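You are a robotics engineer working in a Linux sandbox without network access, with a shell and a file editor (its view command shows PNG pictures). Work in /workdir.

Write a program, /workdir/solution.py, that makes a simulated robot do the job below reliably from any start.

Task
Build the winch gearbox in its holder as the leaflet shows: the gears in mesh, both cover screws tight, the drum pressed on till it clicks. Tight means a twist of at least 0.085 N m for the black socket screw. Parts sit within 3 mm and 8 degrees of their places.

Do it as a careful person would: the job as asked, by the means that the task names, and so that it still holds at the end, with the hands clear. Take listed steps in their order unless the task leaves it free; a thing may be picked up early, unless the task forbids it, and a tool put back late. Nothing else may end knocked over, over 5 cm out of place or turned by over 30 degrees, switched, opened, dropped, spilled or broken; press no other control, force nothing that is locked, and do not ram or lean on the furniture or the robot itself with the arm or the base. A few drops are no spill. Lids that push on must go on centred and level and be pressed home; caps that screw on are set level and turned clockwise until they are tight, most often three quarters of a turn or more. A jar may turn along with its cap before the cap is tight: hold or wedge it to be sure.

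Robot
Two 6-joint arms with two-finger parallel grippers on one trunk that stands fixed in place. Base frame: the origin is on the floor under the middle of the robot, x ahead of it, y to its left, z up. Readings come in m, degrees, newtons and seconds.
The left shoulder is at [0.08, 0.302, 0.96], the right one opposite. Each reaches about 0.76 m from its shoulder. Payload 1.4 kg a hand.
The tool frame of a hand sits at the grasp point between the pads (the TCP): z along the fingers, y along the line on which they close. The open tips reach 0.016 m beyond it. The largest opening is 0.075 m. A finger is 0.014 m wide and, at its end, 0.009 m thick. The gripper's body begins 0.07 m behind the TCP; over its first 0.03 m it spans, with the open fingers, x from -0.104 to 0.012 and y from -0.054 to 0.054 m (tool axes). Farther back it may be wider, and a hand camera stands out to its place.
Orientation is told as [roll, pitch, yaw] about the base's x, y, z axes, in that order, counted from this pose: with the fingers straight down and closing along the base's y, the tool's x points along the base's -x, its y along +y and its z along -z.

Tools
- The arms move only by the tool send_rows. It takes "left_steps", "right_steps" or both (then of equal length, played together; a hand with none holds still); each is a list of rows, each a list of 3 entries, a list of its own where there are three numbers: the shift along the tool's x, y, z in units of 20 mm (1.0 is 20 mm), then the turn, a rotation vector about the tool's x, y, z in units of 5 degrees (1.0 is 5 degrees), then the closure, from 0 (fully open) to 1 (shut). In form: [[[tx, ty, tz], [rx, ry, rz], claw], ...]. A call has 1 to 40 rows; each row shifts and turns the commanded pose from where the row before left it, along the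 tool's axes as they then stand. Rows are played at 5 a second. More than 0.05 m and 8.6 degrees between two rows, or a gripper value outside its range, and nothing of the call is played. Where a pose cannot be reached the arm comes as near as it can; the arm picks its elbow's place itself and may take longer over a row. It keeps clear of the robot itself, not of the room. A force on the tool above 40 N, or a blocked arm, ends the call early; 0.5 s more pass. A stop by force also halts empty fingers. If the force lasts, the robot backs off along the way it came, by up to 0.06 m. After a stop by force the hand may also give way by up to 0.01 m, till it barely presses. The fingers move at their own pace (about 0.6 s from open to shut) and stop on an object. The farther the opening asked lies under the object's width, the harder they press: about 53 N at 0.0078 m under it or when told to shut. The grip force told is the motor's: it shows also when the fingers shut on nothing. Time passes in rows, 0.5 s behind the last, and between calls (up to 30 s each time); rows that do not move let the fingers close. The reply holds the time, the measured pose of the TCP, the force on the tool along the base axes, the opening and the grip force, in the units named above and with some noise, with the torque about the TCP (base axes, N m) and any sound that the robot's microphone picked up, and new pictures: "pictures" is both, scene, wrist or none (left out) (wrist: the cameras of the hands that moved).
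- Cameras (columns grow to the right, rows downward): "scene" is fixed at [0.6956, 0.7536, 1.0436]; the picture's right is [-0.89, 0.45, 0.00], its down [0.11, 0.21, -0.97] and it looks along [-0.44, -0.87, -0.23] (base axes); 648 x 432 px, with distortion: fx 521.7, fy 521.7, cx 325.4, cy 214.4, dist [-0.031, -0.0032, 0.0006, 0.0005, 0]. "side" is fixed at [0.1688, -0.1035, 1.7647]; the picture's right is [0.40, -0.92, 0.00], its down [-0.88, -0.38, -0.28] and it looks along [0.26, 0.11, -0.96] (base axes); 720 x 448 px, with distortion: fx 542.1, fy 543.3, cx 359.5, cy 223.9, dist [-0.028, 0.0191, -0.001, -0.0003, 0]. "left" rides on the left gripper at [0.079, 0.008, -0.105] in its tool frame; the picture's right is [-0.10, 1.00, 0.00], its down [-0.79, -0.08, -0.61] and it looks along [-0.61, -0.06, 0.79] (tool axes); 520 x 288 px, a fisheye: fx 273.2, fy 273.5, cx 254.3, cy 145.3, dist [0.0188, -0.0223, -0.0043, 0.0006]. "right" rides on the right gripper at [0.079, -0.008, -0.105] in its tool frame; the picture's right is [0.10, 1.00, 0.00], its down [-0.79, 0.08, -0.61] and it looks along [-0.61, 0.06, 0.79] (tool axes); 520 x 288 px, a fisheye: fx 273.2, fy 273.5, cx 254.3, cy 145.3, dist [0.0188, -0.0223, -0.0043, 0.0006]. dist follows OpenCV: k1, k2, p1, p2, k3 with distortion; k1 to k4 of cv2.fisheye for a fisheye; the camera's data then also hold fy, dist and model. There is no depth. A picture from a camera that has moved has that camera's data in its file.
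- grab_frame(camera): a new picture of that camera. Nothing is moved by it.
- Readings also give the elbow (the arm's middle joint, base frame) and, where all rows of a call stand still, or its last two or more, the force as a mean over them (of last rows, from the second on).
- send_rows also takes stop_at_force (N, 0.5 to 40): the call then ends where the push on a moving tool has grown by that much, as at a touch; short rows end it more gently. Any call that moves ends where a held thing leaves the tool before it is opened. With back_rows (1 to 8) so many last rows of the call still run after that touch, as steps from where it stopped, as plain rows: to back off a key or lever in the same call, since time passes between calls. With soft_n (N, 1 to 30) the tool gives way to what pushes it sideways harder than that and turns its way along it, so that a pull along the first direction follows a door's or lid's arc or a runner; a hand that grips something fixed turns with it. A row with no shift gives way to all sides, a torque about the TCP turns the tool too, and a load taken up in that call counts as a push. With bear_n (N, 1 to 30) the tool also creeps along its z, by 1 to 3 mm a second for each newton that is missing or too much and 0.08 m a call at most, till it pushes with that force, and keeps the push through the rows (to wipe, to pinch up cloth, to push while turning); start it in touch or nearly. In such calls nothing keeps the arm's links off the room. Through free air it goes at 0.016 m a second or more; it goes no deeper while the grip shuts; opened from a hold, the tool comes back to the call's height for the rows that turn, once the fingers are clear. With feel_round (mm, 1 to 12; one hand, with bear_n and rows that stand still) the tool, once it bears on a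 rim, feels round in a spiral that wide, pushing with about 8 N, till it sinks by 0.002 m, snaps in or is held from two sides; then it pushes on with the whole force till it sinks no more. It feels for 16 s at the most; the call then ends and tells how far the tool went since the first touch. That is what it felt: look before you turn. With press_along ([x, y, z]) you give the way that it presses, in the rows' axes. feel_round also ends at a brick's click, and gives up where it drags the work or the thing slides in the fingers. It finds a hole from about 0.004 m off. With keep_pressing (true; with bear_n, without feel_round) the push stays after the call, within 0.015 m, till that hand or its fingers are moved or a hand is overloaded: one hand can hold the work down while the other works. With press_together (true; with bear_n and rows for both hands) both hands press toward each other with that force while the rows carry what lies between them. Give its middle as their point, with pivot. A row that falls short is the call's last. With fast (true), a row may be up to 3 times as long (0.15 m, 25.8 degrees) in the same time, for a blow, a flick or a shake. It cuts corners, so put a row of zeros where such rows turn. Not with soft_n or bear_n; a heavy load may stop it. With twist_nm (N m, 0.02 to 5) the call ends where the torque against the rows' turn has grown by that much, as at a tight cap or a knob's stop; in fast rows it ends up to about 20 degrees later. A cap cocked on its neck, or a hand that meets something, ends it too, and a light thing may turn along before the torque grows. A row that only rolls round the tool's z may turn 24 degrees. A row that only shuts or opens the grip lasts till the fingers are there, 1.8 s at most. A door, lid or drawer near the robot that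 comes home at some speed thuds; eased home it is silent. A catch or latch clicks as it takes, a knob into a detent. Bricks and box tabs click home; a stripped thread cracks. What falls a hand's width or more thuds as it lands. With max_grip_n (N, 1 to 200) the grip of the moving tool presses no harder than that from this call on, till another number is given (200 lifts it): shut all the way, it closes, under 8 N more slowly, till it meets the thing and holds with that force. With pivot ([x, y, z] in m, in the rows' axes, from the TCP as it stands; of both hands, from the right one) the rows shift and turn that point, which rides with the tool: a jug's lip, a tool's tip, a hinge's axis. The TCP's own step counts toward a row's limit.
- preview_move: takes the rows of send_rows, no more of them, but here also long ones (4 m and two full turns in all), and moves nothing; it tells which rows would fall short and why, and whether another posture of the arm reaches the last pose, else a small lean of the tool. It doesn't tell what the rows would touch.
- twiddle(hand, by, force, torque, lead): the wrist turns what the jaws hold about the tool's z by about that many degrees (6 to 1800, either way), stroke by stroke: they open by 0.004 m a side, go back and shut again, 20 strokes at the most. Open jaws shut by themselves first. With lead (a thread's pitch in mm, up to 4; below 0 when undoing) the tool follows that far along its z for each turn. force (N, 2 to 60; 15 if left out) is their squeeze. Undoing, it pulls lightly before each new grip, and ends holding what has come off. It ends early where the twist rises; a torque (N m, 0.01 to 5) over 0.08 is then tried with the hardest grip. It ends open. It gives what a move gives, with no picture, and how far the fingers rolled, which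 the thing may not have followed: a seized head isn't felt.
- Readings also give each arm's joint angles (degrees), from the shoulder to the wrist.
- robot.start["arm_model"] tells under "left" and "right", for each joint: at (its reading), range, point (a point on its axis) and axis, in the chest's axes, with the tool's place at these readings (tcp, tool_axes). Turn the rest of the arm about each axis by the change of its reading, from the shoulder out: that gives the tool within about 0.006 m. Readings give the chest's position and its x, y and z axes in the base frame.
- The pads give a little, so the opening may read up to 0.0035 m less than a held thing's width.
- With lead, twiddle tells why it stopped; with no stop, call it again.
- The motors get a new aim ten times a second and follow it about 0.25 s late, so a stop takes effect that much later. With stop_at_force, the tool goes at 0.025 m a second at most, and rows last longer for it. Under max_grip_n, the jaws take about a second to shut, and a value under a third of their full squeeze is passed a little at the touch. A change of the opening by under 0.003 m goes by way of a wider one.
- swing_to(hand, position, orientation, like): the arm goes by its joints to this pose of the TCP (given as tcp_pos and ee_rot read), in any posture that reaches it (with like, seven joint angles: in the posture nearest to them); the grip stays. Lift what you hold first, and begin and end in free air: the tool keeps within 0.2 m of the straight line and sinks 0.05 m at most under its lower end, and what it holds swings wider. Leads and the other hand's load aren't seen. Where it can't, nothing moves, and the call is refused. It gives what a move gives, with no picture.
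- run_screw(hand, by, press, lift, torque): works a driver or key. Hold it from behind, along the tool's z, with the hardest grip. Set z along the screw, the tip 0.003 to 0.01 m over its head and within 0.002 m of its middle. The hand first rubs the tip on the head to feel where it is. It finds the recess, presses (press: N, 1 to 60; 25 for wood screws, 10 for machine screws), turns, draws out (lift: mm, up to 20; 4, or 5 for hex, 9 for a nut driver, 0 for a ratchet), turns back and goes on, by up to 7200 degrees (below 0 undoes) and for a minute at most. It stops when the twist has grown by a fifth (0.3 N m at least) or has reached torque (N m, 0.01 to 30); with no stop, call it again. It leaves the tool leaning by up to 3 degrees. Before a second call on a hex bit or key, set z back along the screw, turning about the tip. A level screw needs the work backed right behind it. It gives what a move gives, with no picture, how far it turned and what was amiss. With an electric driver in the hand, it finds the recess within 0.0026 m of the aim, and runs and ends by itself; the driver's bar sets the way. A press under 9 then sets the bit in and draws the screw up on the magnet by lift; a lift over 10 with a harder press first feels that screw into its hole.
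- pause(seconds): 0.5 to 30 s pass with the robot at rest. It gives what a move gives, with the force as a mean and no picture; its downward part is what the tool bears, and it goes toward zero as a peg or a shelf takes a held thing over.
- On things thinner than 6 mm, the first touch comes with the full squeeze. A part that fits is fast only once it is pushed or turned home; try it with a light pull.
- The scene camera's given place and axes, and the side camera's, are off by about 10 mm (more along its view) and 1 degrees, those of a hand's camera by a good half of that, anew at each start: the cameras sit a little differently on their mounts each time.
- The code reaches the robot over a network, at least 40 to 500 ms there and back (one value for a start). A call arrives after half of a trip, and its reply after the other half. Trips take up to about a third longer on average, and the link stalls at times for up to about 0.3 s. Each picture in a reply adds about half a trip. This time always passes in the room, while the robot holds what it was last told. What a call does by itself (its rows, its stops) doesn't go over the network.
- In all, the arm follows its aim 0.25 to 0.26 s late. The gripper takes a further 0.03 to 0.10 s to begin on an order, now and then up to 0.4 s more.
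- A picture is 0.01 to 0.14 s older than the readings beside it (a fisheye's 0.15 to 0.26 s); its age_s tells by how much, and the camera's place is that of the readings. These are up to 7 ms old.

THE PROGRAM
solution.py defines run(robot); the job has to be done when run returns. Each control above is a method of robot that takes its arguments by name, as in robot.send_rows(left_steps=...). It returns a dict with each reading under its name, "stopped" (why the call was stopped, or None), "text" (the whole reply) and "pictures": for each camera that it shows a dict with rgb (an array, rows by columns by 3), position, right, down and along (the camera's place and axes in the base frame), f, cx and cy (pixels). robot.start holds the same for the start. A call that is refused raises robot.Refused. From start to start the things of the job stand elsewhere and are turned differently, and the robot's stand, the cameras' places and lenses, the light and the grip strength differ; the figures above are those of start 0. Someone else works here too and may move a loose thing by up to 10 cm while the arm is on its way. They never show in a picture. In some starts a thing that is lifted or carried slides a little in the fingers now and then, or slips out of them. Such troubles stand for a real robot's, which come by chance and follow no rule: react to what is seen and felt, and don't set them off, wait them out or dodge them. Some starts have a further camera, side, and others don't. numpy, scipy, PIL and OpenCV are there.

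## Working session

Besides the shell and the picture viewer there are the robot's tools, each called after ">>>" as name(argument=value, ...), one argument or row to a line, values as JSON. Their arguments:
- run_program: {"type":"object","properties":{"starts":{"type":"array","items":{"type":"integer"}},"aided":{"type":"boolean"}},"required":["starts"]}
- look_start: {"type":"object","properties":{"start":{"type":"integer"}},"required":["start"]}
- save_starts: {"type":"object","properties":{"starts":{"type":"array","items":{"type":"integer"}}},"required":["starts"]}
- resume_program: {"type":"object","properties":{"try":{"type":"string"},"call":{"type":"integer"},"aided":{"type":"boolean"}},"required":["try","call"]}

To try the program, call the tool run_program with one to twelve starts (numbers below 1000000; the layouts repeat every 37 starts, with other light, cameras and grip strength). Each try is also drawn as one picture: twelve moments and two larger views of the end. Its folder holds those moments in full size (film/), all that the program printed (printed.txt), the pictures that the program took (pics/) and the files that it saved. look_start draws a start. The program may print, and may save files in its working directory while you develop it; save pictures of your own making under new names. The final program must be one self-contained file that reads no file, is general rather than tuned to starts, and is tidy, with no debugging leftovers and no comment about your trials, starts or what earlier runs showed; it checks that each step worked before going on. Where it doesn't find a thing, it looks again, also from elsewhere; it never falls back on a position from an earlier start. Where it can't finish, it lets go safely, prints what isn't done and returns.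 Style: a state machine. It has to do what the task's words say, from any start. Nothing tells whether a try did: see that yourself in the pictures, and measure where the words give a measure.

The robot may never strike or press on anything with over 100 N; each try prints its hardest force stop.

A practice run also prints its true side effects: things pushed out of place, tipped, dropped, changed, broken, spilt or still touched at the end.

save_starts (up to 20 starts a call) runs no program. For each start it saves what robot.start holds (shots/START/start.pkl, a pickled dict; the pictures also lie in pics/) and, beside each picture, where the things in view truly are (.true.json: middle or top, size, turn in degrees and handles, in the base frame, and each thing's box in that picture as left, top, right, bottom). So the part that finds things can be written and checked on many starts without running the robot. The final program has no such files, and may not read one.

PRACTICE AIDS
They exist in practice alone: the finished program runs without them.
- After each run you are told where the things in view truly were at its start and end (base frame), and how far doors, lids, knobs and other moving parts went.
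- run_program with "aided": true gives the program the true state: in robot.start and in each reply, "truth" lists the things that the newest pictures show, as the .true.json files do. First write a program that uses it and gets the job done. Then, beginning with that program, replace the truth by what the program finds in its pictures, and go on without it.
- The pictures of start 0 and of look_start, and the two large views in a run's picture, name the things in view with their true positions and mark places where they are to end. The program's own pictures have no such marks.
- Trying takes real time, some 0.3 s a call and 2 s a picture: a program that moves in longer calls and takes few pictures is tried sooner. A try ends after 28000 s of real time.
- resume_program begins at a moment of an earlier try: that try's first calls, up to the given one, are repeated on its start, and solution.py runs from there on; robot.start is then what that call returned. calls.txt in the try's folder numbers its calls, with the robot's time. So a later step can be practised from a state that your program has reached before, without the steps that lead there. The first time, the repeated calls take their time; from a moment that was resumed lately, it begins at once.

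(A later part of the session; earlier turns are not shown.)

```bash
cd /workdir; cat src/g_plan.py
```

```text
# --------------------------------------------------------------------------
# How to take a part, where to put it, and the way there
# --------------------------------------------------------------------------

# A step of the leaflet: the part, its place along the case, and the heights over the table
# at which its foot enters and at which it is seated.
Step = collections.namedtuple('Step', 'kind place entry seat')
LEAFLET = [Step(kind, place, entry * MM, seat * MM) for kind, place, entry, seat in (
    ('bush', IN, 16, 8), ('bush', OUT, 16, 8), ('bush', MID, 16, 8),
    ('short shaft', IN, 21.5, 7.5), ('short shaft', MID, 21.5, 7.5), ('long shaft', OUT, 21.5, 7.5),
    ('spacer', OUT, 65.5, 21.5), ('orange gear', MID, 50.5, 21.5), ('pinion', IN, 50.5, 21.5),
    ('blue gear', OUT, 65.5, 30.5), ('cover', 0, 65.5, 42),
    ('screw', SCREW_HOLES[0], 48, 42), ('screw', SCREW_HOLES[1], 48, 42), ('drum', OUT, 65.5, 52))]

# How far over a part's foot the fingertips end, its width there, and the most that the
# fingers may lean when it is fitted.
Grip = collections.namedtuple('Grip', 'height width lean')
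GRIPS = {kind: Grip(height * MM, width * MM, lean) for kind, height, width, lean in (
    ('bush', 8.4, 17, 25), ('short shaft', 31, 6, 50), ('long shaft', 46, 6, 50), ('spacer', 2, 11, 20),
    ('orange gear', 10.5, 18, 15), ('pinion', 10.5, 11, 15), ('blue gear', 2, 48, 15),
    ('cover', 1, 54, 15), ('screw', 10.7, 10, 25), ('drum', 8, 30, 15))}
# The same for parts on their side or head, with the fingertips a little under that point of the axis.
LYING_GRIPS = {kind: Grip(height * MM, width * MM, lean) for kind, height, width, lean in (
    ('bush', 6.7, 17, 0), ('short shaft', 35, 6, 50), ('long shaft', 50, 6, 50), ('spacer', 1.5, 11, 0),
    ('pinion', 1.5, 18, 0), ('screw', 11.5, 10, 35), ('drum', 17, 30, 0))}
TILTS = (0, 5, -7, 10, 15, -14, 20, 25, 30, 40, 47, 50)
PORCH = 0.255                       # from this x on, the hand can turn clear of the trunk
TRUNK_SHADE = 0.165                 # short of this x, the trunk is in a hand camera's view
LET_GO = 7 * MM                     # how much wider than a part the fingers open to leave it


def lying(thing):
    return thing.lean > 45 and thing.kind in LYING_GRIPS


def grip_of(thing):
    return (LYING_GRIPS if lying(thing) else GRIPS)[thing.kind]


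def grasp_of(thing, yaw, tilt, roll=0.0):
    """The tool's pose for gripping a thing, with the heading counted from the thing's own."""
    grip, slope = grip_of(thing), np.sin(np.radians(abs(roll)))
    point = thing.pose @ at((0, 0), grip.height)
    if lying(thing):
        point[2] = max(point[2] - 4.5 * MM, thing.underside + 0.3 * MM)
    else:
        point[2] = max(point[2], TABLE + 1.2 * MM + (grip.width / 2 + 14 * MM) * slope)
    return tips_at(point, attitude(thing.pose.yaw + yaw, tilt, roll))


def between_pads(thing, tool):
    """The pose in the tool frame that a part takes once the pads have squeezed it."""
    held, height = tool.inv() @ thing.pose, grip_of(thing).height
    R = held.R
    for k in (2, 1) if thing.kind == 'cover' else (2,):
        R = turn(cross(R[:, k], unit(R[:, k] * [1, 0, 1]))) @ R
    return Pose((held @ at((0, 0), height)) * [1, 0, 1] - R[:, 2] * height, R)


def swivel(arm, pose):
    """The tool's heading, counted from the direction in which the arm reaches out."""
    out = pose.p - arm_base(arm.hand)
    return wrap(pose.yaw - np.degrees(np.arctan2(out[1], out[0])))


def clear_view(arm, relief, pose, points):
    """The share of the points to which the camera has a clear line with the tool at this pose."""
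    eye = pose @ arm.mount.p
    return relief.seen(eye, points) * (eye[0] > TRUNK_SHADE)


def rate(arm, relief, pose, widths, rise, sight):
    """How good a pose is by reach, room and the view of the points sight; -inf if impossible."""
    if abs(swivel(arm, pose)) > 125 or posture(arm.hand, pose)[2] < -0.025:
        return -np.inf
    if any(norm(pose.p - other.p) < 0.015 and angle_between(pose.R, other.R) < 20 for other in arm.barred):
        return -np.inf
    spare = arm.spare(pose, rise)
    room = relief.room(pose, *widths) if spare > 3 * MM else 0
    if not room:
        return -np.inf
    view = clear_view(arm, relief, pose.shifted(UP * rise / 2), sight)
    across = max(0, -SIDE[arm.hand] * pose.p[1])
    return (min(spare / 0.03, 1) + min(np.log(room), 1.8) + 2 * view - (swivel(arm, pose) / 110) ** 2 / 2
            - 5 * across)


class Plan:
    """Which arm takes a thing and how, and the pose in which the thing is to be left."""

    def __init__(self, arm, thing, angles, opening):
        self.arm, self.thing, self.angles, self.opening = arm, thing, angles, opening
        self.width = grip_of(thing).width
        self.merit = self.goal = self.step = None
        self.blind = False          # whether the hand won't see the thing well as it takes it

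    def grasp(self):
        return grasp_of(self.thing, *self.angles)

    def held(self):
        return between_pads(self.thing, self.grasp())


def best(plans):
    return max((plan for plan in plans if plan and plan.merit > -np.inf), key=lambda plan: plan.merit, default=None)


def rim_of(thing):
    """Points around a thing where it is gripped."""
    grip = grip_of(thing)
    return ring(grip.width / 2, 0, 8)[0] + thing.pose @ at((0, 0), max(grip.height, 3 * MM))


def plan_grasp(arm, thing, relief, tilt, roll=0, askew=False):
    """The best way for this arm to take the thing with this lean of the fingers, or None."""
    width, sight = grip_of(thing).width, rim_of(thing)
    if thing.kind == 'cover':
        ways = [(side + skew, abs(skew)) for side in (-90, 90) for skew in (range(-25, 26, 5) if askew else (0,))]
    elif 8 < thing.lean < 172:
        ways = [(end + skew, abs(skew)) for end in (0, 180) for skew in (range(-45, 46, 15) if askew else (0,))]
    else:
        ways = [(yaw, 0) for yaw in range(-180, 180, 6 if askew else 12)]
    for spread in (14 * MM, 8 * MM, 4 * MM)[:2 if thing.upright else 3]:
        plans = []
        for yaw, skew in ways:
            across = (width + 14 * MM * np.sin(np.radians(skew))) / np.cos(np.radians(skew))
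            plan = Plan(arm, thing, (yaw, tilt, roll), min(across + spread, OPENING))
            grasp = plan.grasp()
            slant = np.degrees(np.arccos(np.clip(-grasp.R[:, 2] @ thing.pose.R[:, 2], -1, 1)))
            plan.merit = (rate(arm, relief, grasp, (width, plan.opening), 0.02, sight)
                          - 0.04 * (slant + skew + 2 * abs(roll)) + 50 * spread)
            plans.append(plan)
        plan = best(plans)
        if plan:
            plan.blind = not thing.upright or clear_view(arm, relief, plan.grasp().shifted(UP * 0.01), sight) < 0.7
            return plan
    return None


def plan_goal(plan, held, goals, rise, relief):
    """The merit and the pose of the best of these goals for a part that is held so."""
    arm, widths = plan.arm, (plan.width, plan.width + LET_GO)
    sight = ring(5 * MM, min(rise, 0.01), 8)[0] + goals[0].p
    goals = [goal for goal in goals if abs(swivel(arm, goal @ held.inv())) < 88] or goals
    return max(((rate(arm, relief, goal @ held.inv(), widths, rise, sight), goal) for goal in goals),
               key=lambda rated: rated[0])


def plan_fitting(arms, bench, thing, step):
    """The best way to take a thing straight to its seat, or None."""
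    around = bench.relief([thing])
    within = bench.relief([thing] + bench.at_place(step.place))
    seats = [bench.case @ Pose([0, step.place, step.seat], spin(yaw))
             for yaw in range(0, 360, 360 if thing.kind == 'cover' else 12)]
    plans = []
    for arm in arms:
        for tilt in (tilt for tilt in TILTS if abs(tilt - thing.lean) < grip_of(thing).lean + 1):
            plan = plan_grasp(arm, thing, around, tilt)
            if plan and abs((seats[0] @ plan.held().inv()).tilt) < grip_of(thing).lean + 1:
                merit, plan.goal = plan_goal(plan, plan.held(), seats, step.entry - step.seat + 0.015, within)
                plan.merit, plan.step = plan.merit + merit, step
                if plan.merit > -np.inf and any(p.arm is arm and p.merit > plan.merit for p in plans):
                    break
                plans.append(plan)
    return best(plans)


def free_spots(bench, thing, relief):
    """Some places on the mat with room for the thing and the fingers, the handiest first."""
    taken = (relief.layers[1][::2, ::2] > 0) | ~bench.mat
    free = cv2.distanceTransform(np.uint8(~taken), cv2.DIST_L2, 5)[::4, ::4] * CELL
    spots = CELLS[::4, ::4] + UP * TABLE
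    need = min(thing.shape.radius, CASE_HALF[0]) + 0.012
    out = np.min([norm(spots[..., :2] - arm_base(hand)[:2]) for hand in HANDS], 0)
    handy = 0.4 if thing.upright else 0.5
    cost = 3 * abs(out - handy) + norm(spots - thing.pose.p) - 6 * np.minimum(free, need + 0.035)
    kept = []
    for spot in spots[free > need][np.argsort(cost[free > need])]:
        if len(kept) < 14 and all(norm(spot - other) > 0.03 for other in kept):
            kept.append(spot)
    return kept


def leaving(plan, held):
    """The pose over the origin in which to let go of a part, so that it rests as upright as it can."""
    width = plan.width + LET_GO

    def rated(R):
        part = Thing(plan.thing.kind, Pose([0, 0, 0], R)).on_level(0)
        drop = max(0, (headroom(width) - (part.pose @ held.inv() @ gripper_skin(width))[:, 2]).max() + 0.2 * MM)
        rest = part.rested().lean
        return rest + abs(part.lean - rest) + 3 * drop / MM, part.pose.shifted(UP * drop)

    turns = [np.eye(3)] + [attitude(0, tilt) @ held.R for tilt in range(-28, 46, 2)]
    return min(map(rated, turns), key=lambda option: option[0])[1]


def places_aside(plan, held, bench, relief):
    """Poses on free places of the mat in which to leave a part that is held so.

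    One that stays on its side is turned with its foot away from the arm.
    """
    left, skin = leaving(plan, held), plan.thing.shape.skin()
    for spot in free_spots(bench, plan.thing, relief):
        goals = [Pose(spot + left.p, spin(yaw) @ left.R) for yaw in range(-180, 180, 15)]
        goals = [goal for goal in goals if relief.lift(goal @ skin) < 0.5 * MM
                 and (goal.R[2, 2] > 0.7 or goal.R[:2, 2] @ (spot - arm_base(plan.arm.hand))[:2] < 0.02)]
        if goals:
            merit, goal = plan_goal(plan, held, goals, 0.02, relief)
            if merit > -np.inf:
                yield goal


def plans_aside(arms, bench, thing):
    """Ways to set a thing down on a free place of the mat."""
    relief = bench.relief([thing])
    plans = (list(filter(None, (plan_grasp(arm, thing, relief, tilt) for arm in arms for tilt in TILTS + (-21,))))
             or list(filter(None, (plan_grasp(arm, thing, relief, tilt, roll, True) for arm in arms
                                   for tilt in (-20, -10, 20, 30, 40, 45, 50) for roll in (-10, -5, 0, 5, 10)))))
    for plan in sorted(plans, key=lambda plan: -plan.merit)[:3]:
        for plan.goal in places_aside(plan, plan.held(), bench, relief):
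            yield plan


def plan_staging(arms, bench, thing, step):
    """A way to set a thing down where it can be taken up for its step; failing that, to shift a fallen one."""
    for plan in itertools.islice(plans_aside(arms, bench, thing), 8):
        there = Thing(thing.kind, plan.goal).rested()
        if plan_fitting(arms, bench.with_moved(thing, there), there, step):
            return plan
    return None if thing.upright else next(plans_aside(arms, bench, thing), None)


def plan_step(arms, bench, step):
    """The next thing to do for a step of the leaflet, or None."""
    things = bench.of_kind(step.kind)
    for rider in bench.loose if step.kind == 'cover' else ():
        if rider.underside > things[0].underside + MM and covers(things[0].pose, CASE_HALF, rider.middle):
            return next(plans_aside(arms, bench, rider), None)
    reversible = [thing for thing in things if thing.kind in REVERSIBLE and not thing.upright]
    for planner in (plan_fitting, plan_staging):
        for choice in (things, reversible):
            plan = best(planner(arms, bench, thing, step) for thing in choice)
            if plan:
                return plan
            for thing in reversible:
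                thing.reverse()
    return None


def plan_views(arms, bench, thing):
    """An arm, and two poses from which it has the thing in clear view from different sides."""
    relief, middle, options = bench.relief([thing]), thing.middle, []
    for arm in arms:
        views, ahead = [], -swivel(arm, Pose(middle))
        for yaw, tilt in itertools.product(range(-100, 101, 20), (0, -15, 20)):
            R = attitude(ahead + yaw, tilt)
            line_of_sight = R @ arm.mount.R @ unit(np.array([0, -0.22, 1]))
            for away in (0.18, 0.21, 0.25):
                point = middle - line_of_sight * away - R @ arm.mount.p
                pose = within_reach(arm, Pose(np.maximum(point, (PORCH, -1, 0)), R))
                x, y, z = (pose @ arm.mount).inv() @ middle
                framed = abs(x) < 0.6 * z and -0.42 * z < y < (0.25 if abs(x) < 0.12 * z else -0.08) * z
                if framed and arm.spare(pose) > 0 and relief.lift(pose @ gripper_skin(OPENING)) < -0.012:
                    views.append((3 * clear_view(arm, relief, pose, rim_of(thing)) - 8 * z - (yaw / 110) ** 2 / 2
                                  - 0.01 * abs(tilt) - 5 * max(0, -SIDE[arm.hand] * pose.p[1]), yaw, pose))
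                    break
        options += [(a[0] + b[0] + min(abs(a[1] - b[1]), 80) / 50, arm, [a[2], b[2]])
                    for a, b in itertools.combinations(views, 2)]
    if not options:
        raise Trouble(f'there is no view of the {thing.kind}')
    return max(options, key=lambda option: option[0])[1:]


def within_reach(arm, pose):
    """The pose, drawn toward the middle of the arm's range as far as it needs to be reached."""
    base = arm_base(arm.hand)
    middle = at(base + 0.33 * unit(unit(at(pose.p - base, 0)) + [0.5, 0, 0]), min(pose.p[2] + 0.02, TABLE + 0.14))
    for _ in range(12):
        lack = 4 * MM - arm.spare(pose)
        if lack < 0:
            break
        pose = pose.shifted(unit(middle - pose.p) * min(lack + 2 * MM, 0.03))
    return pose


def between(arm, start, goal):
    """Poses on the line from start to goal, between which the wrist turns the way that it can."""
    turns = swivel(arm, start), swivel(arm, goal)
    leans = np.array([[start.tilt, start.roll], [goal.tilt, goal.roll]])
    count = 2 + int(max(norm(goal.p - start.p) / 0.035, norm(leans[1] - leans[0]) / 6,
                        (abs(turns[1] - turns[0]) + abs(wrap(goal.yaw - turns[1] - start.yaw + turns[0]))) / 9))
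    for share in np.linspace(0, 1, count):
        point = start.p + (goal.p - start.p) * share
        yaw = turns[0] + (turns[1] - turns[0]) * share - swivel(arm, Pose(point))
        yield Pose(point, attitude(yaw, *(leans[0] + (leans[1] - leans[0]) * share)))


def way_over(arm, start, goal, relief, skin):
    """Poses on a level way from over start to over goal, on which the skin clears everything.

    Close to the trunk the hand does not turn: it goes straight out from there, and straight in.
    """
    porches = [pose.shifted([max(0, PORCH - pose.p[0]) * (pose.p[2] < TRUNK[:, 2].max()), 0, 0]) for pose in (start, goal)]
    course = [start, *between(arm, *porches), goal]
    level = TABLE
    for _ in range(3):
        poses = [within_reach(arm, Pose(at(pose.p, max(pose.p[2], level)), pose.R)) for pose in course]
        lacks = [relief.lift(pose @ skin) + 0.012 for pose in poses]
        if max(lacks) < MM:
            break
        level = max(max(level, pose.p[2]) + lack for pose, lack in zip(poses, lacks) if lack > 0)
    return poses


def way_up(arm, pose, level):
    """Poses from this one up to a level, as straight as the arm's reach allows."""
    poses = [pose]
    for height in np.arange(pose.p[2] + 0.015, level, 0.015):
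        poses.append(within_reach(arm, Pose(at(poses[-1].p, height), pose.R)))
    return poses


def head_grasp(screw, yaw):
    """The tool's pose for turning a screw in the cover by its head."""
    return Pose(at(screw.pose.p, TABLE + POST_TOP + Cover.height + 2.5 * MM + HEEL[2]), attitude(yaw, 0))


def plan_turning(arms, bench, screw):
    """The arm, and the headings from and to which its upright fingers can turn a screw clockwise."""
    relief, width = bench.relief([screw]), GRIPS['screw'].width
    point = head_grasp(screw, 0).p
    yaws, options = np.arange(-130, 131, 10), []
    for arm in arms:
        ahead = -swivel(arm, Pose(point))
        merits = np.array([rate(arm, relief, head_grasp(screw, ahead + yaw), (width, width + 9 * MM), 0.02,
                                point[None]) for yaw in yaws])
        options += [(merits[k:k + count].mean() + 0.5 * count, arm, ahead + yaws[k + count - 1], ahead + yaws[k])
                    for count in range(4, 14) for k in range(len(yaws) - count + 1)]
    merit, *plan = max(options, key=lambda option: option[0])
    if merit == -np.inf:
        raise Trouble('there is no room to turn the screw')
    return plan


class Hunt:
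    """Where a hole may lie around its measured place, given where a part did not go in."""
    SPOTS = np.stack(np.meshgrid(*[np.arange(-20, 21) * 0.25 * MM] * 2, [0], indexing='ij'), -1)[:, :, 0]
    CAPTURE = 0.9 * MM

    def __init__(self, yaw):
        """The pads centre a part from the sides, so there is more doubt along the heading yaw."""
        local = self.SPOTS @ spin(yaw) / MM
        self.odds = np.exp(-norm(local / (1.2, 0.7, 1)) ** 2 / 2) + 0.08 * np.exp(-norm(local / (2.8, 1.4, 1)) ** 2 / 2)

    def missed(self, offset):
        self.odds *= 1 - 0.85 * np.exp(-(norm(self.SPOTS - at(offset, 0)) / self.CAPTURE) ** 4)

    def best(self):
        chance = cv2.GaussianBlur(self.odds, (0, 0), 2.4)
        return self.SPOTS[np.unravel_index(chance.argmax(), chance.shape)]
```

```bash
cd /workdir; cat src/c_arm.py src/e_relief.py
```

```text
# --------------------------------------------------------------------------
# The arms
# --------------------------------------------------------------------------

UPPER_ARM, FOREARM, WRIST_LINK = 0.264, 0.2522, 0.074
WRIST_IN_TOOL = np.array([-0.044, 0.0, -0.1663])
ELBOW_CRANK = 13.76
BEAM_CORNER = np.array([0.142, 0.833])      # x and z of the front top edge of the robot's trunk
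HAND_BALLS = np.array([[85, 0, -115, 38], [-12, 23, -50, 47], [-12, -23, -50, 47]]) * MM
SQUARES = np.array([[i, j, 0] for i in range(-2, 3) for j in range(-2, 3)]) * GRID


def arm_base(hand):
    return np.array([0.06, 0.3 * SIDE[hand], 0.96])


def posture(hand, pose):
    """Points on the six joint axes, those axes, and how far the pose is within reach.

    The last is a length: the least of what is left of the arm's stretch, of the room before
    the trunk and of the joints' ranges, with a degree counted as two millimetres.
    """
    base, wrist, fingers = arm_base(hand), pose @ WRIST_IN_TOOL, pose.R[:, 2]
    out = unit(at(wrist - base, 0))
    pitch = np.array([-out[1], out[0], 0.0])
    link = unit(fingers - pitch * (fingers @ pitch))
    shoulder, knuckle = base + 0.02 * out, wrist - WRIST_LINK * link
    span = norm(knuckle - shoulder)
    reach = min(span, UPPER_ARM + FOREARM - 1e-5)
    upper = (np.arctan2((knuckle - shoulder) @ out, knuckle[2] - shoulder[2])
             - np.arccos(min(1, (UPPER_ARM ** 2 + reach ** 2 - FOREARM ** 2) / (2 * UPPER_ARM * reach))))
    bend = np.arccos((reach ** 2 - UPPER_ARM ** 2 - FOREARM ** 2) / (2 * UPPER_ARM * FOREARM))
    elbow = shoulder + UPPER_ARM * (np.sin(upper) * out + np.cos(upper) * UP)
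    swivel = cross(pitch, link)
    elbow_angle = np.degrees(bend) + ELBOW_CRANK
    wrist_angle = wrap(np.degrees(np.arctan2(link @ out, link[2]) - upper) - elbow_angle)
    roll_angle = np.degrees(np.arccos(np.clip(swivel @ pose.R[:, 0], -1, 1)))
    across = -SIDE[hand] * np.degrees(np.arctan2(out[1], out[0]))
    beam = norm(np.maximum((pose @ HAND_BALLS[:, :3])[:, ::2] - BEAM_CORNER, 0)) - HAND_BALLS[:, 3]
    spare = min(UPPER_ARM + FOREARM - span, beam.min(),
                2 * MM * min(170 - elbow_angle, 88 - abs(wrist_angle), 118 - roll_angle, 66 - across))
    return (np.array([base, shoulder, elbow, knuckle, wrist, wrist]),
            np.array([UP, pitch, pitch, pitch, swivel, fingers]), spare)


class Correction:
    """Maps the pose that an arm reads to its true pose over the mat; learnt from pictures.

    Its terms are six joint offsets, the sag of four joints under their load, and a small
    turn and shift of the tool and a shift of the base.
    """
    MEAN = np.r_[np.zeros(6), np.radians([0.02, 0.15, 0.5, 0.4]), np.zeros(9)]
    SIGMA = np.r_[np.radians([0.5, 0.5, 0.8, 1.6, 1.5, 1.5, 0.03, 0.12, 0.2, 0.3, 0.35, 0.35, 0.35]),
                  np.array([1.5, 1.5, 1.5, 20, 20, 2]) * MM]
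    MASSES = np.array([1.0, 1.0, 0.45, 0.4, 0.7])
    SCATTER = np.diag(np.square(np.r_[np.radians([0.28] * 3), [1.0 * MM] * 3]))

    def __init__(self, hand):
        self.hand = hand
        self.terms = self.MEAN.copy()
        self.covariance = np.diag(self.SIGMA ** 2)
        self.latest = None

    def model(self, read):
        """The true pose by the terms alone, and how it changes with them."""
        points, axes, _ = posture(self.hand, read)
        centres = np.array([(points[1] + points[2]) / 2, (points[2] + points[3]) / 2,
                            0.3 * points[3] + 0.7 * points[4], points[4], read @ np.array([-0.04, 0, -0.1])])
        moments = (cross(UP, axes[1:5, None]) * (centres - points[1:5, None])).sum(2)
        loads = -9.81 * np.triu(moments) @ self.MASSES
        angles = self.terms[:6] + np.r_[0, self.terms[6:10] * loads, 0]
        pose = read @ Pose(self.terms[13:16], turn(self.terms[10:13]))
        for point, axis, angle in zip(points[::-1], axes[::-1], angles[::-1]):
            R = turn(axis * angle)
            pose = Pose(point - R @ point, R) @ pose
        joints = np.r_[axes.T, cross(axes, pose.p - points).T]
        tool = np.kron(np.eye(2), pose.R)
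        return pose.shifted(self.terms[16:]), np.c_[joints, joints[:, 1:5] * loads, tool, np.eye(6)[:, 3:]]

    def true(self, read):
        pose = self.model(read)[0]
        if self.latest is None:
            return pose
        where, rest = self.latest
        away = norm(read.p - where.p) + angle_between(read.R, where.R) * 2 * MM
        return pose.nudged(rest * np.exp(-(away / 0.06) ** 2))

    def read(self, true, rounds=4):
        """The reading at which the tool truly has this pose."""
        pose = true
        for _ in range(rounds):
            pose = pose.nudged(true.minus(self.true(pose)))
        return pose

    def doubt(self, read):
        J = self.model(read)[1]
        return J @ self.covariance @ J.T + self.SCATTER

    def learn(self, read, seen, covariance):
        """Takes in a pose that is known but for whole squares of the grid; None if it can't be."""
        pose, J = self.model(read)
        spread = J @ self.covariance @ J.T + self.SCATTER + covariance
        misses = np.array([seen.shifted(shift).minus(pose) for shift in SQUARES])
        surprises = (misses * np.linalg.solve(spread, misses.T).T).sum(1)
        best = surprises.argmin()
        if surprises[best] > 250:
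            return None
        gain = self.covariance @ J.T @ np.linalg.inv(spread * max(1, surprises[best] / 15))
        self.terms = self.terms + gain @ misses[best]
        self.covariance = self.covariance - gain @ J @ self.covariance
        seen = seen.shifted(SQUARES[best])
        self.latest = read, seen.minus(self.model(read)[0])
        return seen


class Arm:
    """One arm with its gripper and camera. All poses given to it and by it are true poses."""

    def __init__(self, robot, hand):
        self.robot, self.hand = robot, hand
        self.correction = Correction(hand)
        self.reply = robot.start
        self.aim = self.reading()
        self.claw = 0.0
        picture = robot.start['pictures'][hand]
        self.nominal = self.reading().inv() @ camera_pose(picture)
        self.nominal.p = np.array([0.079, 0.008 * SIDE[hand], -0.105])
        self.mount = None
        self.barred = []            # poses that have proved to be of no use
        self.clicked = False        # whether a catch has been heard since this was last cleared

    def value(self, name):
        return self.reply[f'{self.hand}_{name}']

    def reading(self):
        about_x, about_y, about_z = (turn(v) for v in np.diag(np.radians(self.value('ee_rot'))))
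        return Pose(self.value('tcp_pos'), about_z @ about_y @ about_x @ FINGERS_DOWN)

    @property
    def pose(self):
        return self.correction.true(self.reading())

    @property
    def width(self):
        return self.value('gripper_width')

    @property
    def force(self):
        return np.array(self.reply.get(f'{self.hand}_mean force', self.value('wrist_force')))

    def spare(self, pose, rise=0.0):
        """How far a pose is within reach, and the one so much above it."""
        read = self.correction.read(pose, 1)
        return min(posture(self.hand, read.shifted(UP * z))[2] for z in {0.0, rise})

    def rows(self, start, goal, step, swing=8.0):
        """Rows that lead straight from one commanded pose to another."""
        local = start.inv() @ goal
        twist = rotvec(local.R)
        count = int(np.ceil(max(norm(local.p) / step, np.degrees(norm(twist)) / swing, 1e-6)))
        return [[(turn(-twist * k / count) @ local.p / count / 0.02).tolist(),
                 (np.degrees(twist) / count / 5).tolist(), self.claw] for k in range(count)]

    def still(self, count):
        return [[[0, 0, 0], [0, 0, 0], self.claw]] * count

    def send(self, rows, aim=None, **options):
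        """Plays rows, and tells why they were stopped. aim is where they leave the command."""
        for k in range(0, len(rows), 40):
            self.reply = self.robot.send_rows(**{f'{self.hand}_steps': rows[k:k + 40]}, **options)
            self.clicked |= any(sound in str(self.reply.get('heard')) for sound in ('snap', 'click'))
            if self.reply['stopped']:
                break
        lost = aim is None or self.reply['stopped'] or 'out of reach' in self.reply['text']
        self.aim = self.reading() if lost else aim
        if 'left the tool' in (self.reply['stopped'] or ''):
            raise Trouble('the part has slipped out of the fingers')
        return self.reply['stopped']

    def path(self, poses, step, swing=8.0):
        """Rows through these poses, and the commanded pose at their end."""
        rows, aim = [], self.aim
        for pose in poses:
            goal = self.correction.read(pose)
            rows += self.rows(aim, goal, step, swing)
            aim = goal
        return rows, aim

    def can_pass(self, poses):
        """Whether the robot says that the arm would get through these poses."""
        rows, _ = self.path(poses[::-(1 + len(poses) // 40)][::-1], 1.0, 180)
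        return 'fall short' not in self.robot.preview_move(**{f'{self.hand}_steps': rows})['text']

    def move(self, *poses, step=0.03, learn=0.0, **options):
        """Goes through the poses on straight lines, in free air; why it was stopped, if it was.

        The joints' friction leaves the hand off its command. What it leaves after a way down
        repeats itself, and the share learn of it is taken out of the ways that follow.
        """
        stopped = self.send(*self.path(poses, step), **options)
        now = self.reading()
        self.aim = self.aim.toward(now, 0.8 if norm(self.aim.p - now.p) > 4.5 * MM else learn)
        return stopped

    def touch(self, depth, force):
        """Goes slowly straight down, by depth at the most; whether the hand met something."""
        start = self.aim
        goal = self.shifted_aim(-UP * depth)
        stopped = self.send(self.rows(start, goal, 1.5 * MM), goal, stop_at_force=force)
        if stopped:
            now = self.reading()
            self.aim = start.toward(goal, (start.p[2] - now.p[2]) / (start.p[2] - goal.p[2])).toward(now, 0.5)
        return bool(stopped)

    def shifted_aim(self, way):
        now = self.reading()
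        return self.aim.nudged(self.correction.read(self.correction.true(now).shifted(way)).minus(now))

    def shift(self, way, step=2 * MM, settle=0, **options):
        """Goes on by this way from where the command stands."""
        aim = self.shifted_aim(way)
        return self.send(self.rows(self.aim, aim, step) + self.still(settle), aim, **options)

    def roll(self, angle, swing, width=None, **options):
        """Turns the tool about its own z, by swing degrees a row; with width, it sets the fingers first."""
        if width is not None:
            self.claw = 1 - width / OPENING
        count = int(np.ceil(abs(angle) / swing))
        rows = self.still(2 * (width is not None)) + [[[0, 0, 0], [0, 0, angle / count / 5], self.claw]] * count
        return self.send(rows, self.aim @ Pose([0, 0, 0], spin(angle)), **options)

    def wiggle(self, point, yaws, sink=0.0, **options):
        """Turns through these angles about the upright line through a point, sinking at the start."""
        now = self.reading()
        true = self.correction.true(now)
        rows, aim = [], self.aim
        for count, yaw in enumerate(yaws, 1):
            pose = Pose(point + spin(yaw) @ (true.p - point) - UP * sink * min(1, count / 3), spin(yaw) @ true.R)
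            goal = self.aim.nudged(self.correction.read(pose).minus(now))
            rows += self.rows(aim, goal, 0.01)
            aim = goal
        return self.send(rows, aim, **options)

    def set_opening(self, width, **options):
        self.claw = float(np.clip(1 - width / OPENING, 0, 1))
        return self.send(self.still(2), self.aim, **options)

    def snap(self):
        return self.robot.grab_frame(camera=self.hand)['pictures'][self.hand]

    def look(self, picture=None):
        """A picture with the camera's true pose. What it tells is learnt by the correction."""
        picture = picture or self.snap()
        read = camera_pose(picture) @ self.nominal.inv()
        tool = self.correction.true(read)
        shot = Shot(picture, tool @ self.mount)
        shot.hidden = gripper_mask(shot, tool, self.width)
        lever = np.eye(6)
        lever[3:, :3] = cross(np.eye(3), shot.pose.p - tool.p).T
        doubt = lever @ self.correction.doubt(read) @ lever.T
        found = locate_on_grid(shot, 2.5 * np.sqrt(np.diag(doubt)))
        back = np.linalg.inv(lever)
        seen = found and self.correction.learn(read, found[0] @ self.mount.inv(), back @ found[1] @ back.T)
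        shot.located = seen is not None
        shot.tool = seen or tool
        shot.pose = shot.tool @ self.mount
        return shot


# --------------------------------------------------------------------------
# Room for the gripper
# --------------------------------------------------------------------------

# What each finger touches with: boxes of (lower end, upper end, front, thickness), tool frame.
FINGER_BOXES = np.array([[15.8, 4.3, -6.5, 9.3], [4.3, -11.2, -33, 10.3], [-11.2, -13.4, -33, 16],
                         [-13.4, -33, -54, 18.3], [-33, -47, -83, 24], [-47, -70, -104, 27]]) * MM
HEEL = np.array([7.5, 0, 15.8]) * MM        # the fingertips' corner toward the camera
TOE = np.array([-6.5, 0, 15.8]) * MM        # and the one away from it
BODY_BOXES = np.array([[[-104, -54, -100], [12, 54, -70]], [[-80, -36, -200], [-8, 36, -100]],
                       [[0, -14, -135], [80, 14, -112]], [[68, -24, -142], [95, 24, -100]],
                       [[95, -24, -142], [110, 24, -112]]]) * MM


def box_skin(low, high, step):
    """Points on the faces of a box."""
    counts = np.ceil((np.array(high) - low) / step).astype(int) + 1
    index = np.indices(counts).reshape(3, -1).T
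    index = index[((index == 0) | (index == counts - 1)).any(1)]
    return low + index * (np.array(high) - low) / (counts - 1)


@functools.lru_cache(maxsize=None)
def gripper_skin(width):
    """Points on the gripper at this opening."""
    half = width / 2
    finger = [box_skin([front, half, top], [HEEL[0], half + thick, end], 4 * MM if end > -0.02 else 7 * MM)
              for end, top, front, thick in FINGER_BOXES]
    finger = np.concatenate(finger)
    return np.concatenate([finger, finger * [1, -1, 1]] + [box_skin(*b, 9 * MM) for b in BODY_BOXES])


@functools.lru_cache(maxsize=None)
def headroom(width):
    """The room that each point of gripper_skin is to keep under it."""
    return np.interp(-gripper_skin(width)[:, 2], np.array([-5, -4, 30, 70]) * MM, np.array([0, 1.5, 3, 8]) * MM)


def tips_at(point, R):
    """The tool's pose with the fingertips' lowest corner level with point, and their pads over it."""
    tilt = Pose(point, R).tilt
    corner, ahead = (HEEL, 1) if tilt > -1 else (TOE, -1)
    return Pose(point + cross(UP, R[:, 1]) * ahead * np.interp(abs(tilt), (0, 20), (6.5, 4)) * MM - R @ corner, R)


class Relief:
    """The height of everything on the table, in cells of a millimetre."""
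    CORNER, SIZE = np.array([0.0, -0.55]), (900, 1150)
    MARGINS = (1, 2, 3, 5, 8, 12)

    def __init__(self, ground, solids):
        """ground is a coarser map of heights in millimetres; solids are sets of points."""
        heights = cv2.resize(ground, self.SIZE[::-1], interpolation=cv2.INTER_NEAREST)
        layer = np.zeros_like(heights)
        for points in sorted(solids, key=lambda points: points[:, 2].max()):
            cells = np.rint((points[:, :2] - self.CORNER)[:, ::-1] / MM * 8).astype(np.int32)
            cv2.fillConvexPoly(layer, cv2.convexHull(cells), round((points[:, 2].max() - TABLE) / MM), shift=3)
        self.layers = {m: cv2.dilate(np.maximum(heights, layer), disc(m)) for m in self.MARGINS}

    def under(self, points, margin):
        cells = np.rint((points[..., :2] - self.CORNER) / MM).astype(int)
        rows, columns = (np.clip(cells[..., k], 0, self.SIZE[k] - 1) for k in (0, 1))
        return TABLE + self.layers[margin][rows, columns] * MM

    def room(self, pose, *widths):
        """Millimetres that the gripper has to its sides at this pose, at each opening; 0 if none."""
        points = pose @ np.concatenate([gripper_skin(w) for w in widths])
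        points[:, 2] -= np.concatenate([headroom(w) for w in widths])
        room = 0
        for margin in self.MARGINS:
            if (points[:, 2] < self.under(points, margin)).any():
                break
            room = margin
        return room

    def lift(self, points):
        """How far the points have to rise to pass over everything."""
        return (self.under(points, self.MARGINS[-1]) - points[..., 2]).max()

    def seen(self, eye, points):
        """The share of the points to which the eye has a clear line."""
        way = np.arange(6, 135, 3)[:, None, None] * MM
        lines = points + unit(eye - points) * way
        return np.mean((lines[..., 2] > self.under(lines, 1) - MM).all(0))
```

```bash
cd /workdir; cat dev/t_fall.py; cat dev/jobdev.py; cat dev/harness.py; cat mk.sh lg.sh; cat ex/e22.py
```

```text
import sys,time; sys.path.insert(0,'/workdir/dev')
from ds import *
def bench_for(S,kind):
    s=S[0]; B=Bench(); B.case=s.case; T={}
    B.bare=(CELLS[...,0]>.17)&(CELLS[...,0]<.62)&(abs(CELLS[...,1])<.4)
    for v in S:
        for t in v.truth or []:
            if not any(o['name']==t['name'] and norm(np.array(o['centre'])-t['centre'])<.005 for o in T.values()): T[len(T)]=t
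    tg=None
    for t in T.values():
        c=np.array(t['centre'])-s.shift; k=[k for k,n in NAMES.items() if n in t['name'] and k!='case' and 'holder' not in t['name']]
        if 'parts block' in t['name']: B.block=Pose(at(c,TABLE),spin(t['yaw']+90))
        if k:
            th=laid(k[0],c,t['yaw']+90*(k[0]=='cover'),0); th.t=t; B.loose.append(th)
    if B.block is not None:
        key=[t for t in T.values() if 'key' in t['name']]
        if key and (B.block.inv()@(np.array(key[0]['centre'])-s.shift))[1]>0: B.block=Pose(B.block.p,spin(180)@B.block.R)
    c=[t for t in B.loose if t.kind==kind]
    tg=min(c,key=lambda t:norm(t.middle-s.thing.p)-(t.t['tilt']>30)*.1) if c else None
    B.loose=[t for t in B.loose if t is not tg and t.t['tilt']<30 and (t.kind!=kind or kind in ('bush','screw','short shaft'))]
    return B,tg
ims=[]
import os
if os.environ.get('V'):
    _es=edge_share
    def es(views,t):
        e=_es(views,t); print('    ',mm(t.middle),round(t.pose.yaw),round(t.lean),len(views),round(match(views,t),2),round(e,2)); return e
    import lib; lib.edge_share=es
for run in sys.argv[1:]:
    S=[s for s in load(run) if 'search' in s.who]
    for i in range(0,len(S),3):
        V=S[i:i+3]; kind=V[0].kind
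        if kind=='cover': continue
        B,tg=bench_for(V,kind); t0=time.time(); f=B.sight_fallen(V,kind)
        print(run,V[0].n,kind,'true',tg and (mm(tg.middle),tg.t['tilt']),'found',f and (mm(f[0].middle),round(f[0].pose.yaw),round(f[0].lean),round(match([B.without_known(v) for v in V],f[0]),2),round(edge_share(V,f[0]),2)),f'{time.time()-t0:.1f}s')
        if f:
            for v in V:
                c=v.project(f[0].middle); ims.append(overlay(v,[(f[0].pose@f[0].shape.outline(f[0].pose.inv()@v.pose.p)[0],(255,255,0))],3,(c[0]-40,c[1]-40,c[0]+40,c[1]+40)))
sv('/workdir/v/a.png',tile(ims,6))
# ---- logging wrappers ----
def _truth(kind, p):
    c = [t for t in REC.truth or [] if all(w in t['name'] for w in kind.split())]
    t = min(c, key=lambda t: norm(np.array(t['centre']) - p)) if c else None
    return t and (t['centre'], t['tilt'], t['yaw'])
def _sounds(r): return ' | '.join(l for l in r['text'].split('\n') if not any(k in l for k in ('left_', 'right_', 'chest', 't: ', 'joints allow', 'stopped in')))
def _state(name):
    f = getattr(Job, name)
    def g(self):
        L('==', name, self.todo[0].kind if self.todo else '')
        try: nxt = f(self)
        except Trouble as e: L('!! TROUBLE', e); raise
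        if name == 'choose' and self.plan and self.todo:
            p = self.plan; L('   plan', p.thing.kind, mm(p.thing.pose.p), p.arm.hand, p.angles, mm(p.opening), 'goal', mm(p.goal.p), round((p.goal @ p.held().inv()).yaw), 'step' if p.step else 'ASIDE', p.merit, 'BLIND' * bool(p.blind), 'tilt', round((p.goal @ p.held().inv()).tilt))
        if name in ('search', 'examine'):
            t = self.thing; L('   found', t.kind, mm(t.middle), round(t.pose.yaw), round(t.lean), _truth(t.kind, t.middle), nxt.__name__)
        if name == 'survey':
            b = self.bench; L('   case', mm(b.case.p), b.case.yaw, 'block', b.block and mm(b.block.p), *[f'{t.kind}{"~" * int(not t.upright)} {np.round(t.pose.p * 1e3).astype(int)}' for t in b.loose])
        return nxt
    g.__name__ = name; setattr(Job, name, g)
STATES = 'orient survey search examine choose approach grip carry set_down thread seat feel inspect take_again tighten check_screw press recover put_aside finish'.split()
_measure = Job.measure
def _m(self, shot, outline, pose, cov, search=2.0):
    out, share = _measure(self, shot, outline, pose, cov, search); who = sys._getframe(1).f_code.co_name
    L('     ', who, mm(out.p), 'd', dm(out.minus(pose)), f'share {share:.2f}', '' if shot.located else 'UNLOCATED', _truth(self.thing.kind, out.p) or '' if who != 'see_case' else '')
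    if who != 'see_case':
        big = np.ptp(outline(UP)[0], axis=0).max() > .06; zoomed(shot, [(outline, out)], who, 165 if big else 70)
    return out, share
Job.measure = _m
_send = Arm.send
def _s(self, rows, aim=None, **k):
    if REC.t > CAP[0]: L('## CAP'); raise ValueError('cap')
    r = _send(self, rows, aim, **k); who = [sys._getframe(i).f_code.co_name for i in (1, 2, 3)]
    p = (self.pose @ JOB.held).p if JOB.held else self.pose.p
    near = JOB.held and JOB.plan.step and JOB.bench.case.inv() @ p - [0, JOB.plan.step.place, 0]
    L('        ', who[2] if who[1] == 'sink' else '', who[1], who[0], len(rows), ('rel', mm(near)) if JOB.held and JOB.plan.step and norm(near[:2]) < .02 else mm(p), 'F', self.force.round(0), 'w', mm(self.width), 'STOP' * bool(r), ('T', self.value('wrist_torque')[2], round(self.pose.yaw)) if who[0] == 'roll' else '', _sounds(self.reply)[:300])
    return r
Arm.send = _s
JOB = None; SKIP = (); _skips = [0]
def dev_main(robot):
    global JOB
    for n in STATES:
        if hasattr(Job, n): _state(n)
    JOB = Job(robot)
    if SKIP:
        f = Job.survey
        def survey(self):
            n = f(self); self.todo = [s for k, s in enumerate(LEAFLET) if k not in SKIP]; Job.survey = f; return n
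        Job.survey = survey
    JOB.run()
def skip_failures(most=3):
    _recover = Job.recover
    def recover(self):
        nxt = _recover(self)
        if not self.held and self.troubles > most:
            L('## SKIP STEP'); self.arm.set_opening(.05); self.plan = None; self.troubles = self.plans = 0; self.todo.pop(0); _skips[0] += 1
            return self.choose if _skips[0] < 4 else self.finish
        return nxt
    Job.recover = recover
CAP = [1900]
_lk = Thing.likeness
def _lk1(self, shot):
    o = _lk(self, shot)
    if sys._getframe(1).f_code.co_name in ('inspect', 'see_thing'): L('      likeness', o[0])
    return o
Thing.likeness = _lk1


# ---- dev only ----
import pickle, sys, io, time, traceback
np.set_printoptions(precision=4, suppress=True, linewidth=200)
_G = globals()
class Rec:
    def __init__(s, robot):
        s.r = robot; s.log = [('start', {}, robot.start)]; s.Refused = robot.Refused; s.start = robot.start
        s.base = 0; s.f = open('log.pkl', 'wb'); pickle.dump(s.log[0], s.f); s.n = 0; s.t = 0; s.truth = {}
    def __getattr__(s, n):
        def f(**k):
            try:
                o = getattr(s.r, n)(**k)
            finally:
                s.n += 1
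            pickle.dump((n, k, o), s.f); s.f.flush()
            if s.f.tell() > 33e6: s.f = open(f'log{s.n:05d}.pkl', 'wb')
            s.t = o.get('t', s.t)
            if o.get('truth'): s.truth = o['truth']
            if o.get('stopped') and 'changed by' not in o['stopped']: L('   STOP', o['stopped'][:120])
            return o
        return f
_logf = open('log.txt', 'w'); REC = None
def L(*a):
    print(f'{REC.base+REC.n:4d} {REC.t:6.1f}', *[f'{v:.2f}' if isinstance(v, (float, np.floating)) else v for v in a], file=_logf, flush=True)
def mm(v): return np.round(np.asarray(v) * 1e3, 1)
def dm(v): return np.round(np.asarray(v) * ([57.3] * 3 + [1e3] * 3), 1)
class _P(pickle.Pickler):
    def persistent_id(s, o):
        if o is REC: return 'robot'
        if isinstance(o, type) and _G.get(o.__name__) is o: return 'c:' + o.__name__
        if callable(o) and _G.get(getattr(o, '__name__', '')) is o: return 'c:' + o.__name__
        for k, v in SHAPES.items():
            if o is v: return 's:' + k
    def reducer_override(s, o):
        if not isinstance(o, type) and _G.get(type(o).__name__) is type(o) and not isinstance(o, BaseException):
            return object.__new__, (type(o),), o.__dict__
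        return NotImplemented
class _U(pickle.Unpickler):
    def persistent_load(s, k):
        return REC if k == 'robot' else _G[k[2:]] if k[0] == 'c' else SHAPES[k[2:]]
def checkpoint(state, note=''):
    n = REC.base + REC.n
    with open(f'state_{n}.pkl', 'wb') as f: _P(f).dump(state)
    L('== checkpoint', note)
def restore(run, n):
    REC.base = n
    return _U(open(f'/workdir/runs/{run}/state_{n}.pkl', 'rb')).load()
_npic = [0]
def show(s, pts=(), name='', zoom=2, box=None):
    im = np.clip((s.rgb / 255) ** 0.75 * 255, 0, 255)
    x0, y0, x1, y1 = [int(v) for v in (box if box is not None else (0, 0, 520, 288))]
    im = cv2.warpAffine(im, np.array([[zoom, 0, -x0 * zoom], [0, zoom, -y0 * zoom]], float), (int((x1 - x0) * zoom), int((y1 - y0) * zoom)), flags=cv2.INTER_CUBIC)
    im = np.ascontiguousarray(np.clip(im, 0, 255).astype(np.uint8))
    for P, col in zip(pts, [(255, 255, 0), (255, 0, 255), (0, 255, 255)] * 9):
        for q in (s.project(P).reshape(-1, 2) - [x0, y0]) * zoom: cv2.circle(im, (int(round(q[0])), int(round(q[1]))), 1 if zoom > 2.5 else 0, col, -1)
    cv2.putText(im, f'{REC.base+REC.n} {name}', (2, 12), 0, .45, (255, 255, 255))
    cv2.imwrite(f'my_{REC.base+REC.n:04d}_{_npic[0]}.png', im[..., ::-1]); _npic[0] += 1
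def drawn(s, outline, pose): return pose @ outline(pose.inv() @ s.pose.p)[0]
def zoomed(s, items, name='', half=55):
    pts = [drawn(s, o, p) for o, p in items]; c = s.project(pts[0].mean(0))
    show(s, pts, name, 165 / half, (c[0] - half, c[1] - half, c[0] + half, c[1] + half))
def run(robot):
    global REC
    REC = Rec(robot)
    try:
        dev_main(REC)
    except Exception:
        L(traceback.format_exc()); print(traceback.format_exc()[-600:])
#!/bin/bash
# mk.sh exp.py : dev build
cd /workdir; cat src/*.py dev/harness.py $1 > solution.py; python3 -m py_compile solution.py && echo built
#!/bin/bash
# lg.sh RUN from to : compact log
awk -v a=$2 -v b=$3 '$1>=a && $1<=b' /workdir/runs/$1/log.txt | sed -E 's/ +/ /g; s/\[ /[/g; s/\(.rel., array\(//; s/\)\)//; s/\.([] ,])/\1/g' | cut -d' ' -f2,4- | cut -c1-${W:-170}
skip_failures()
```

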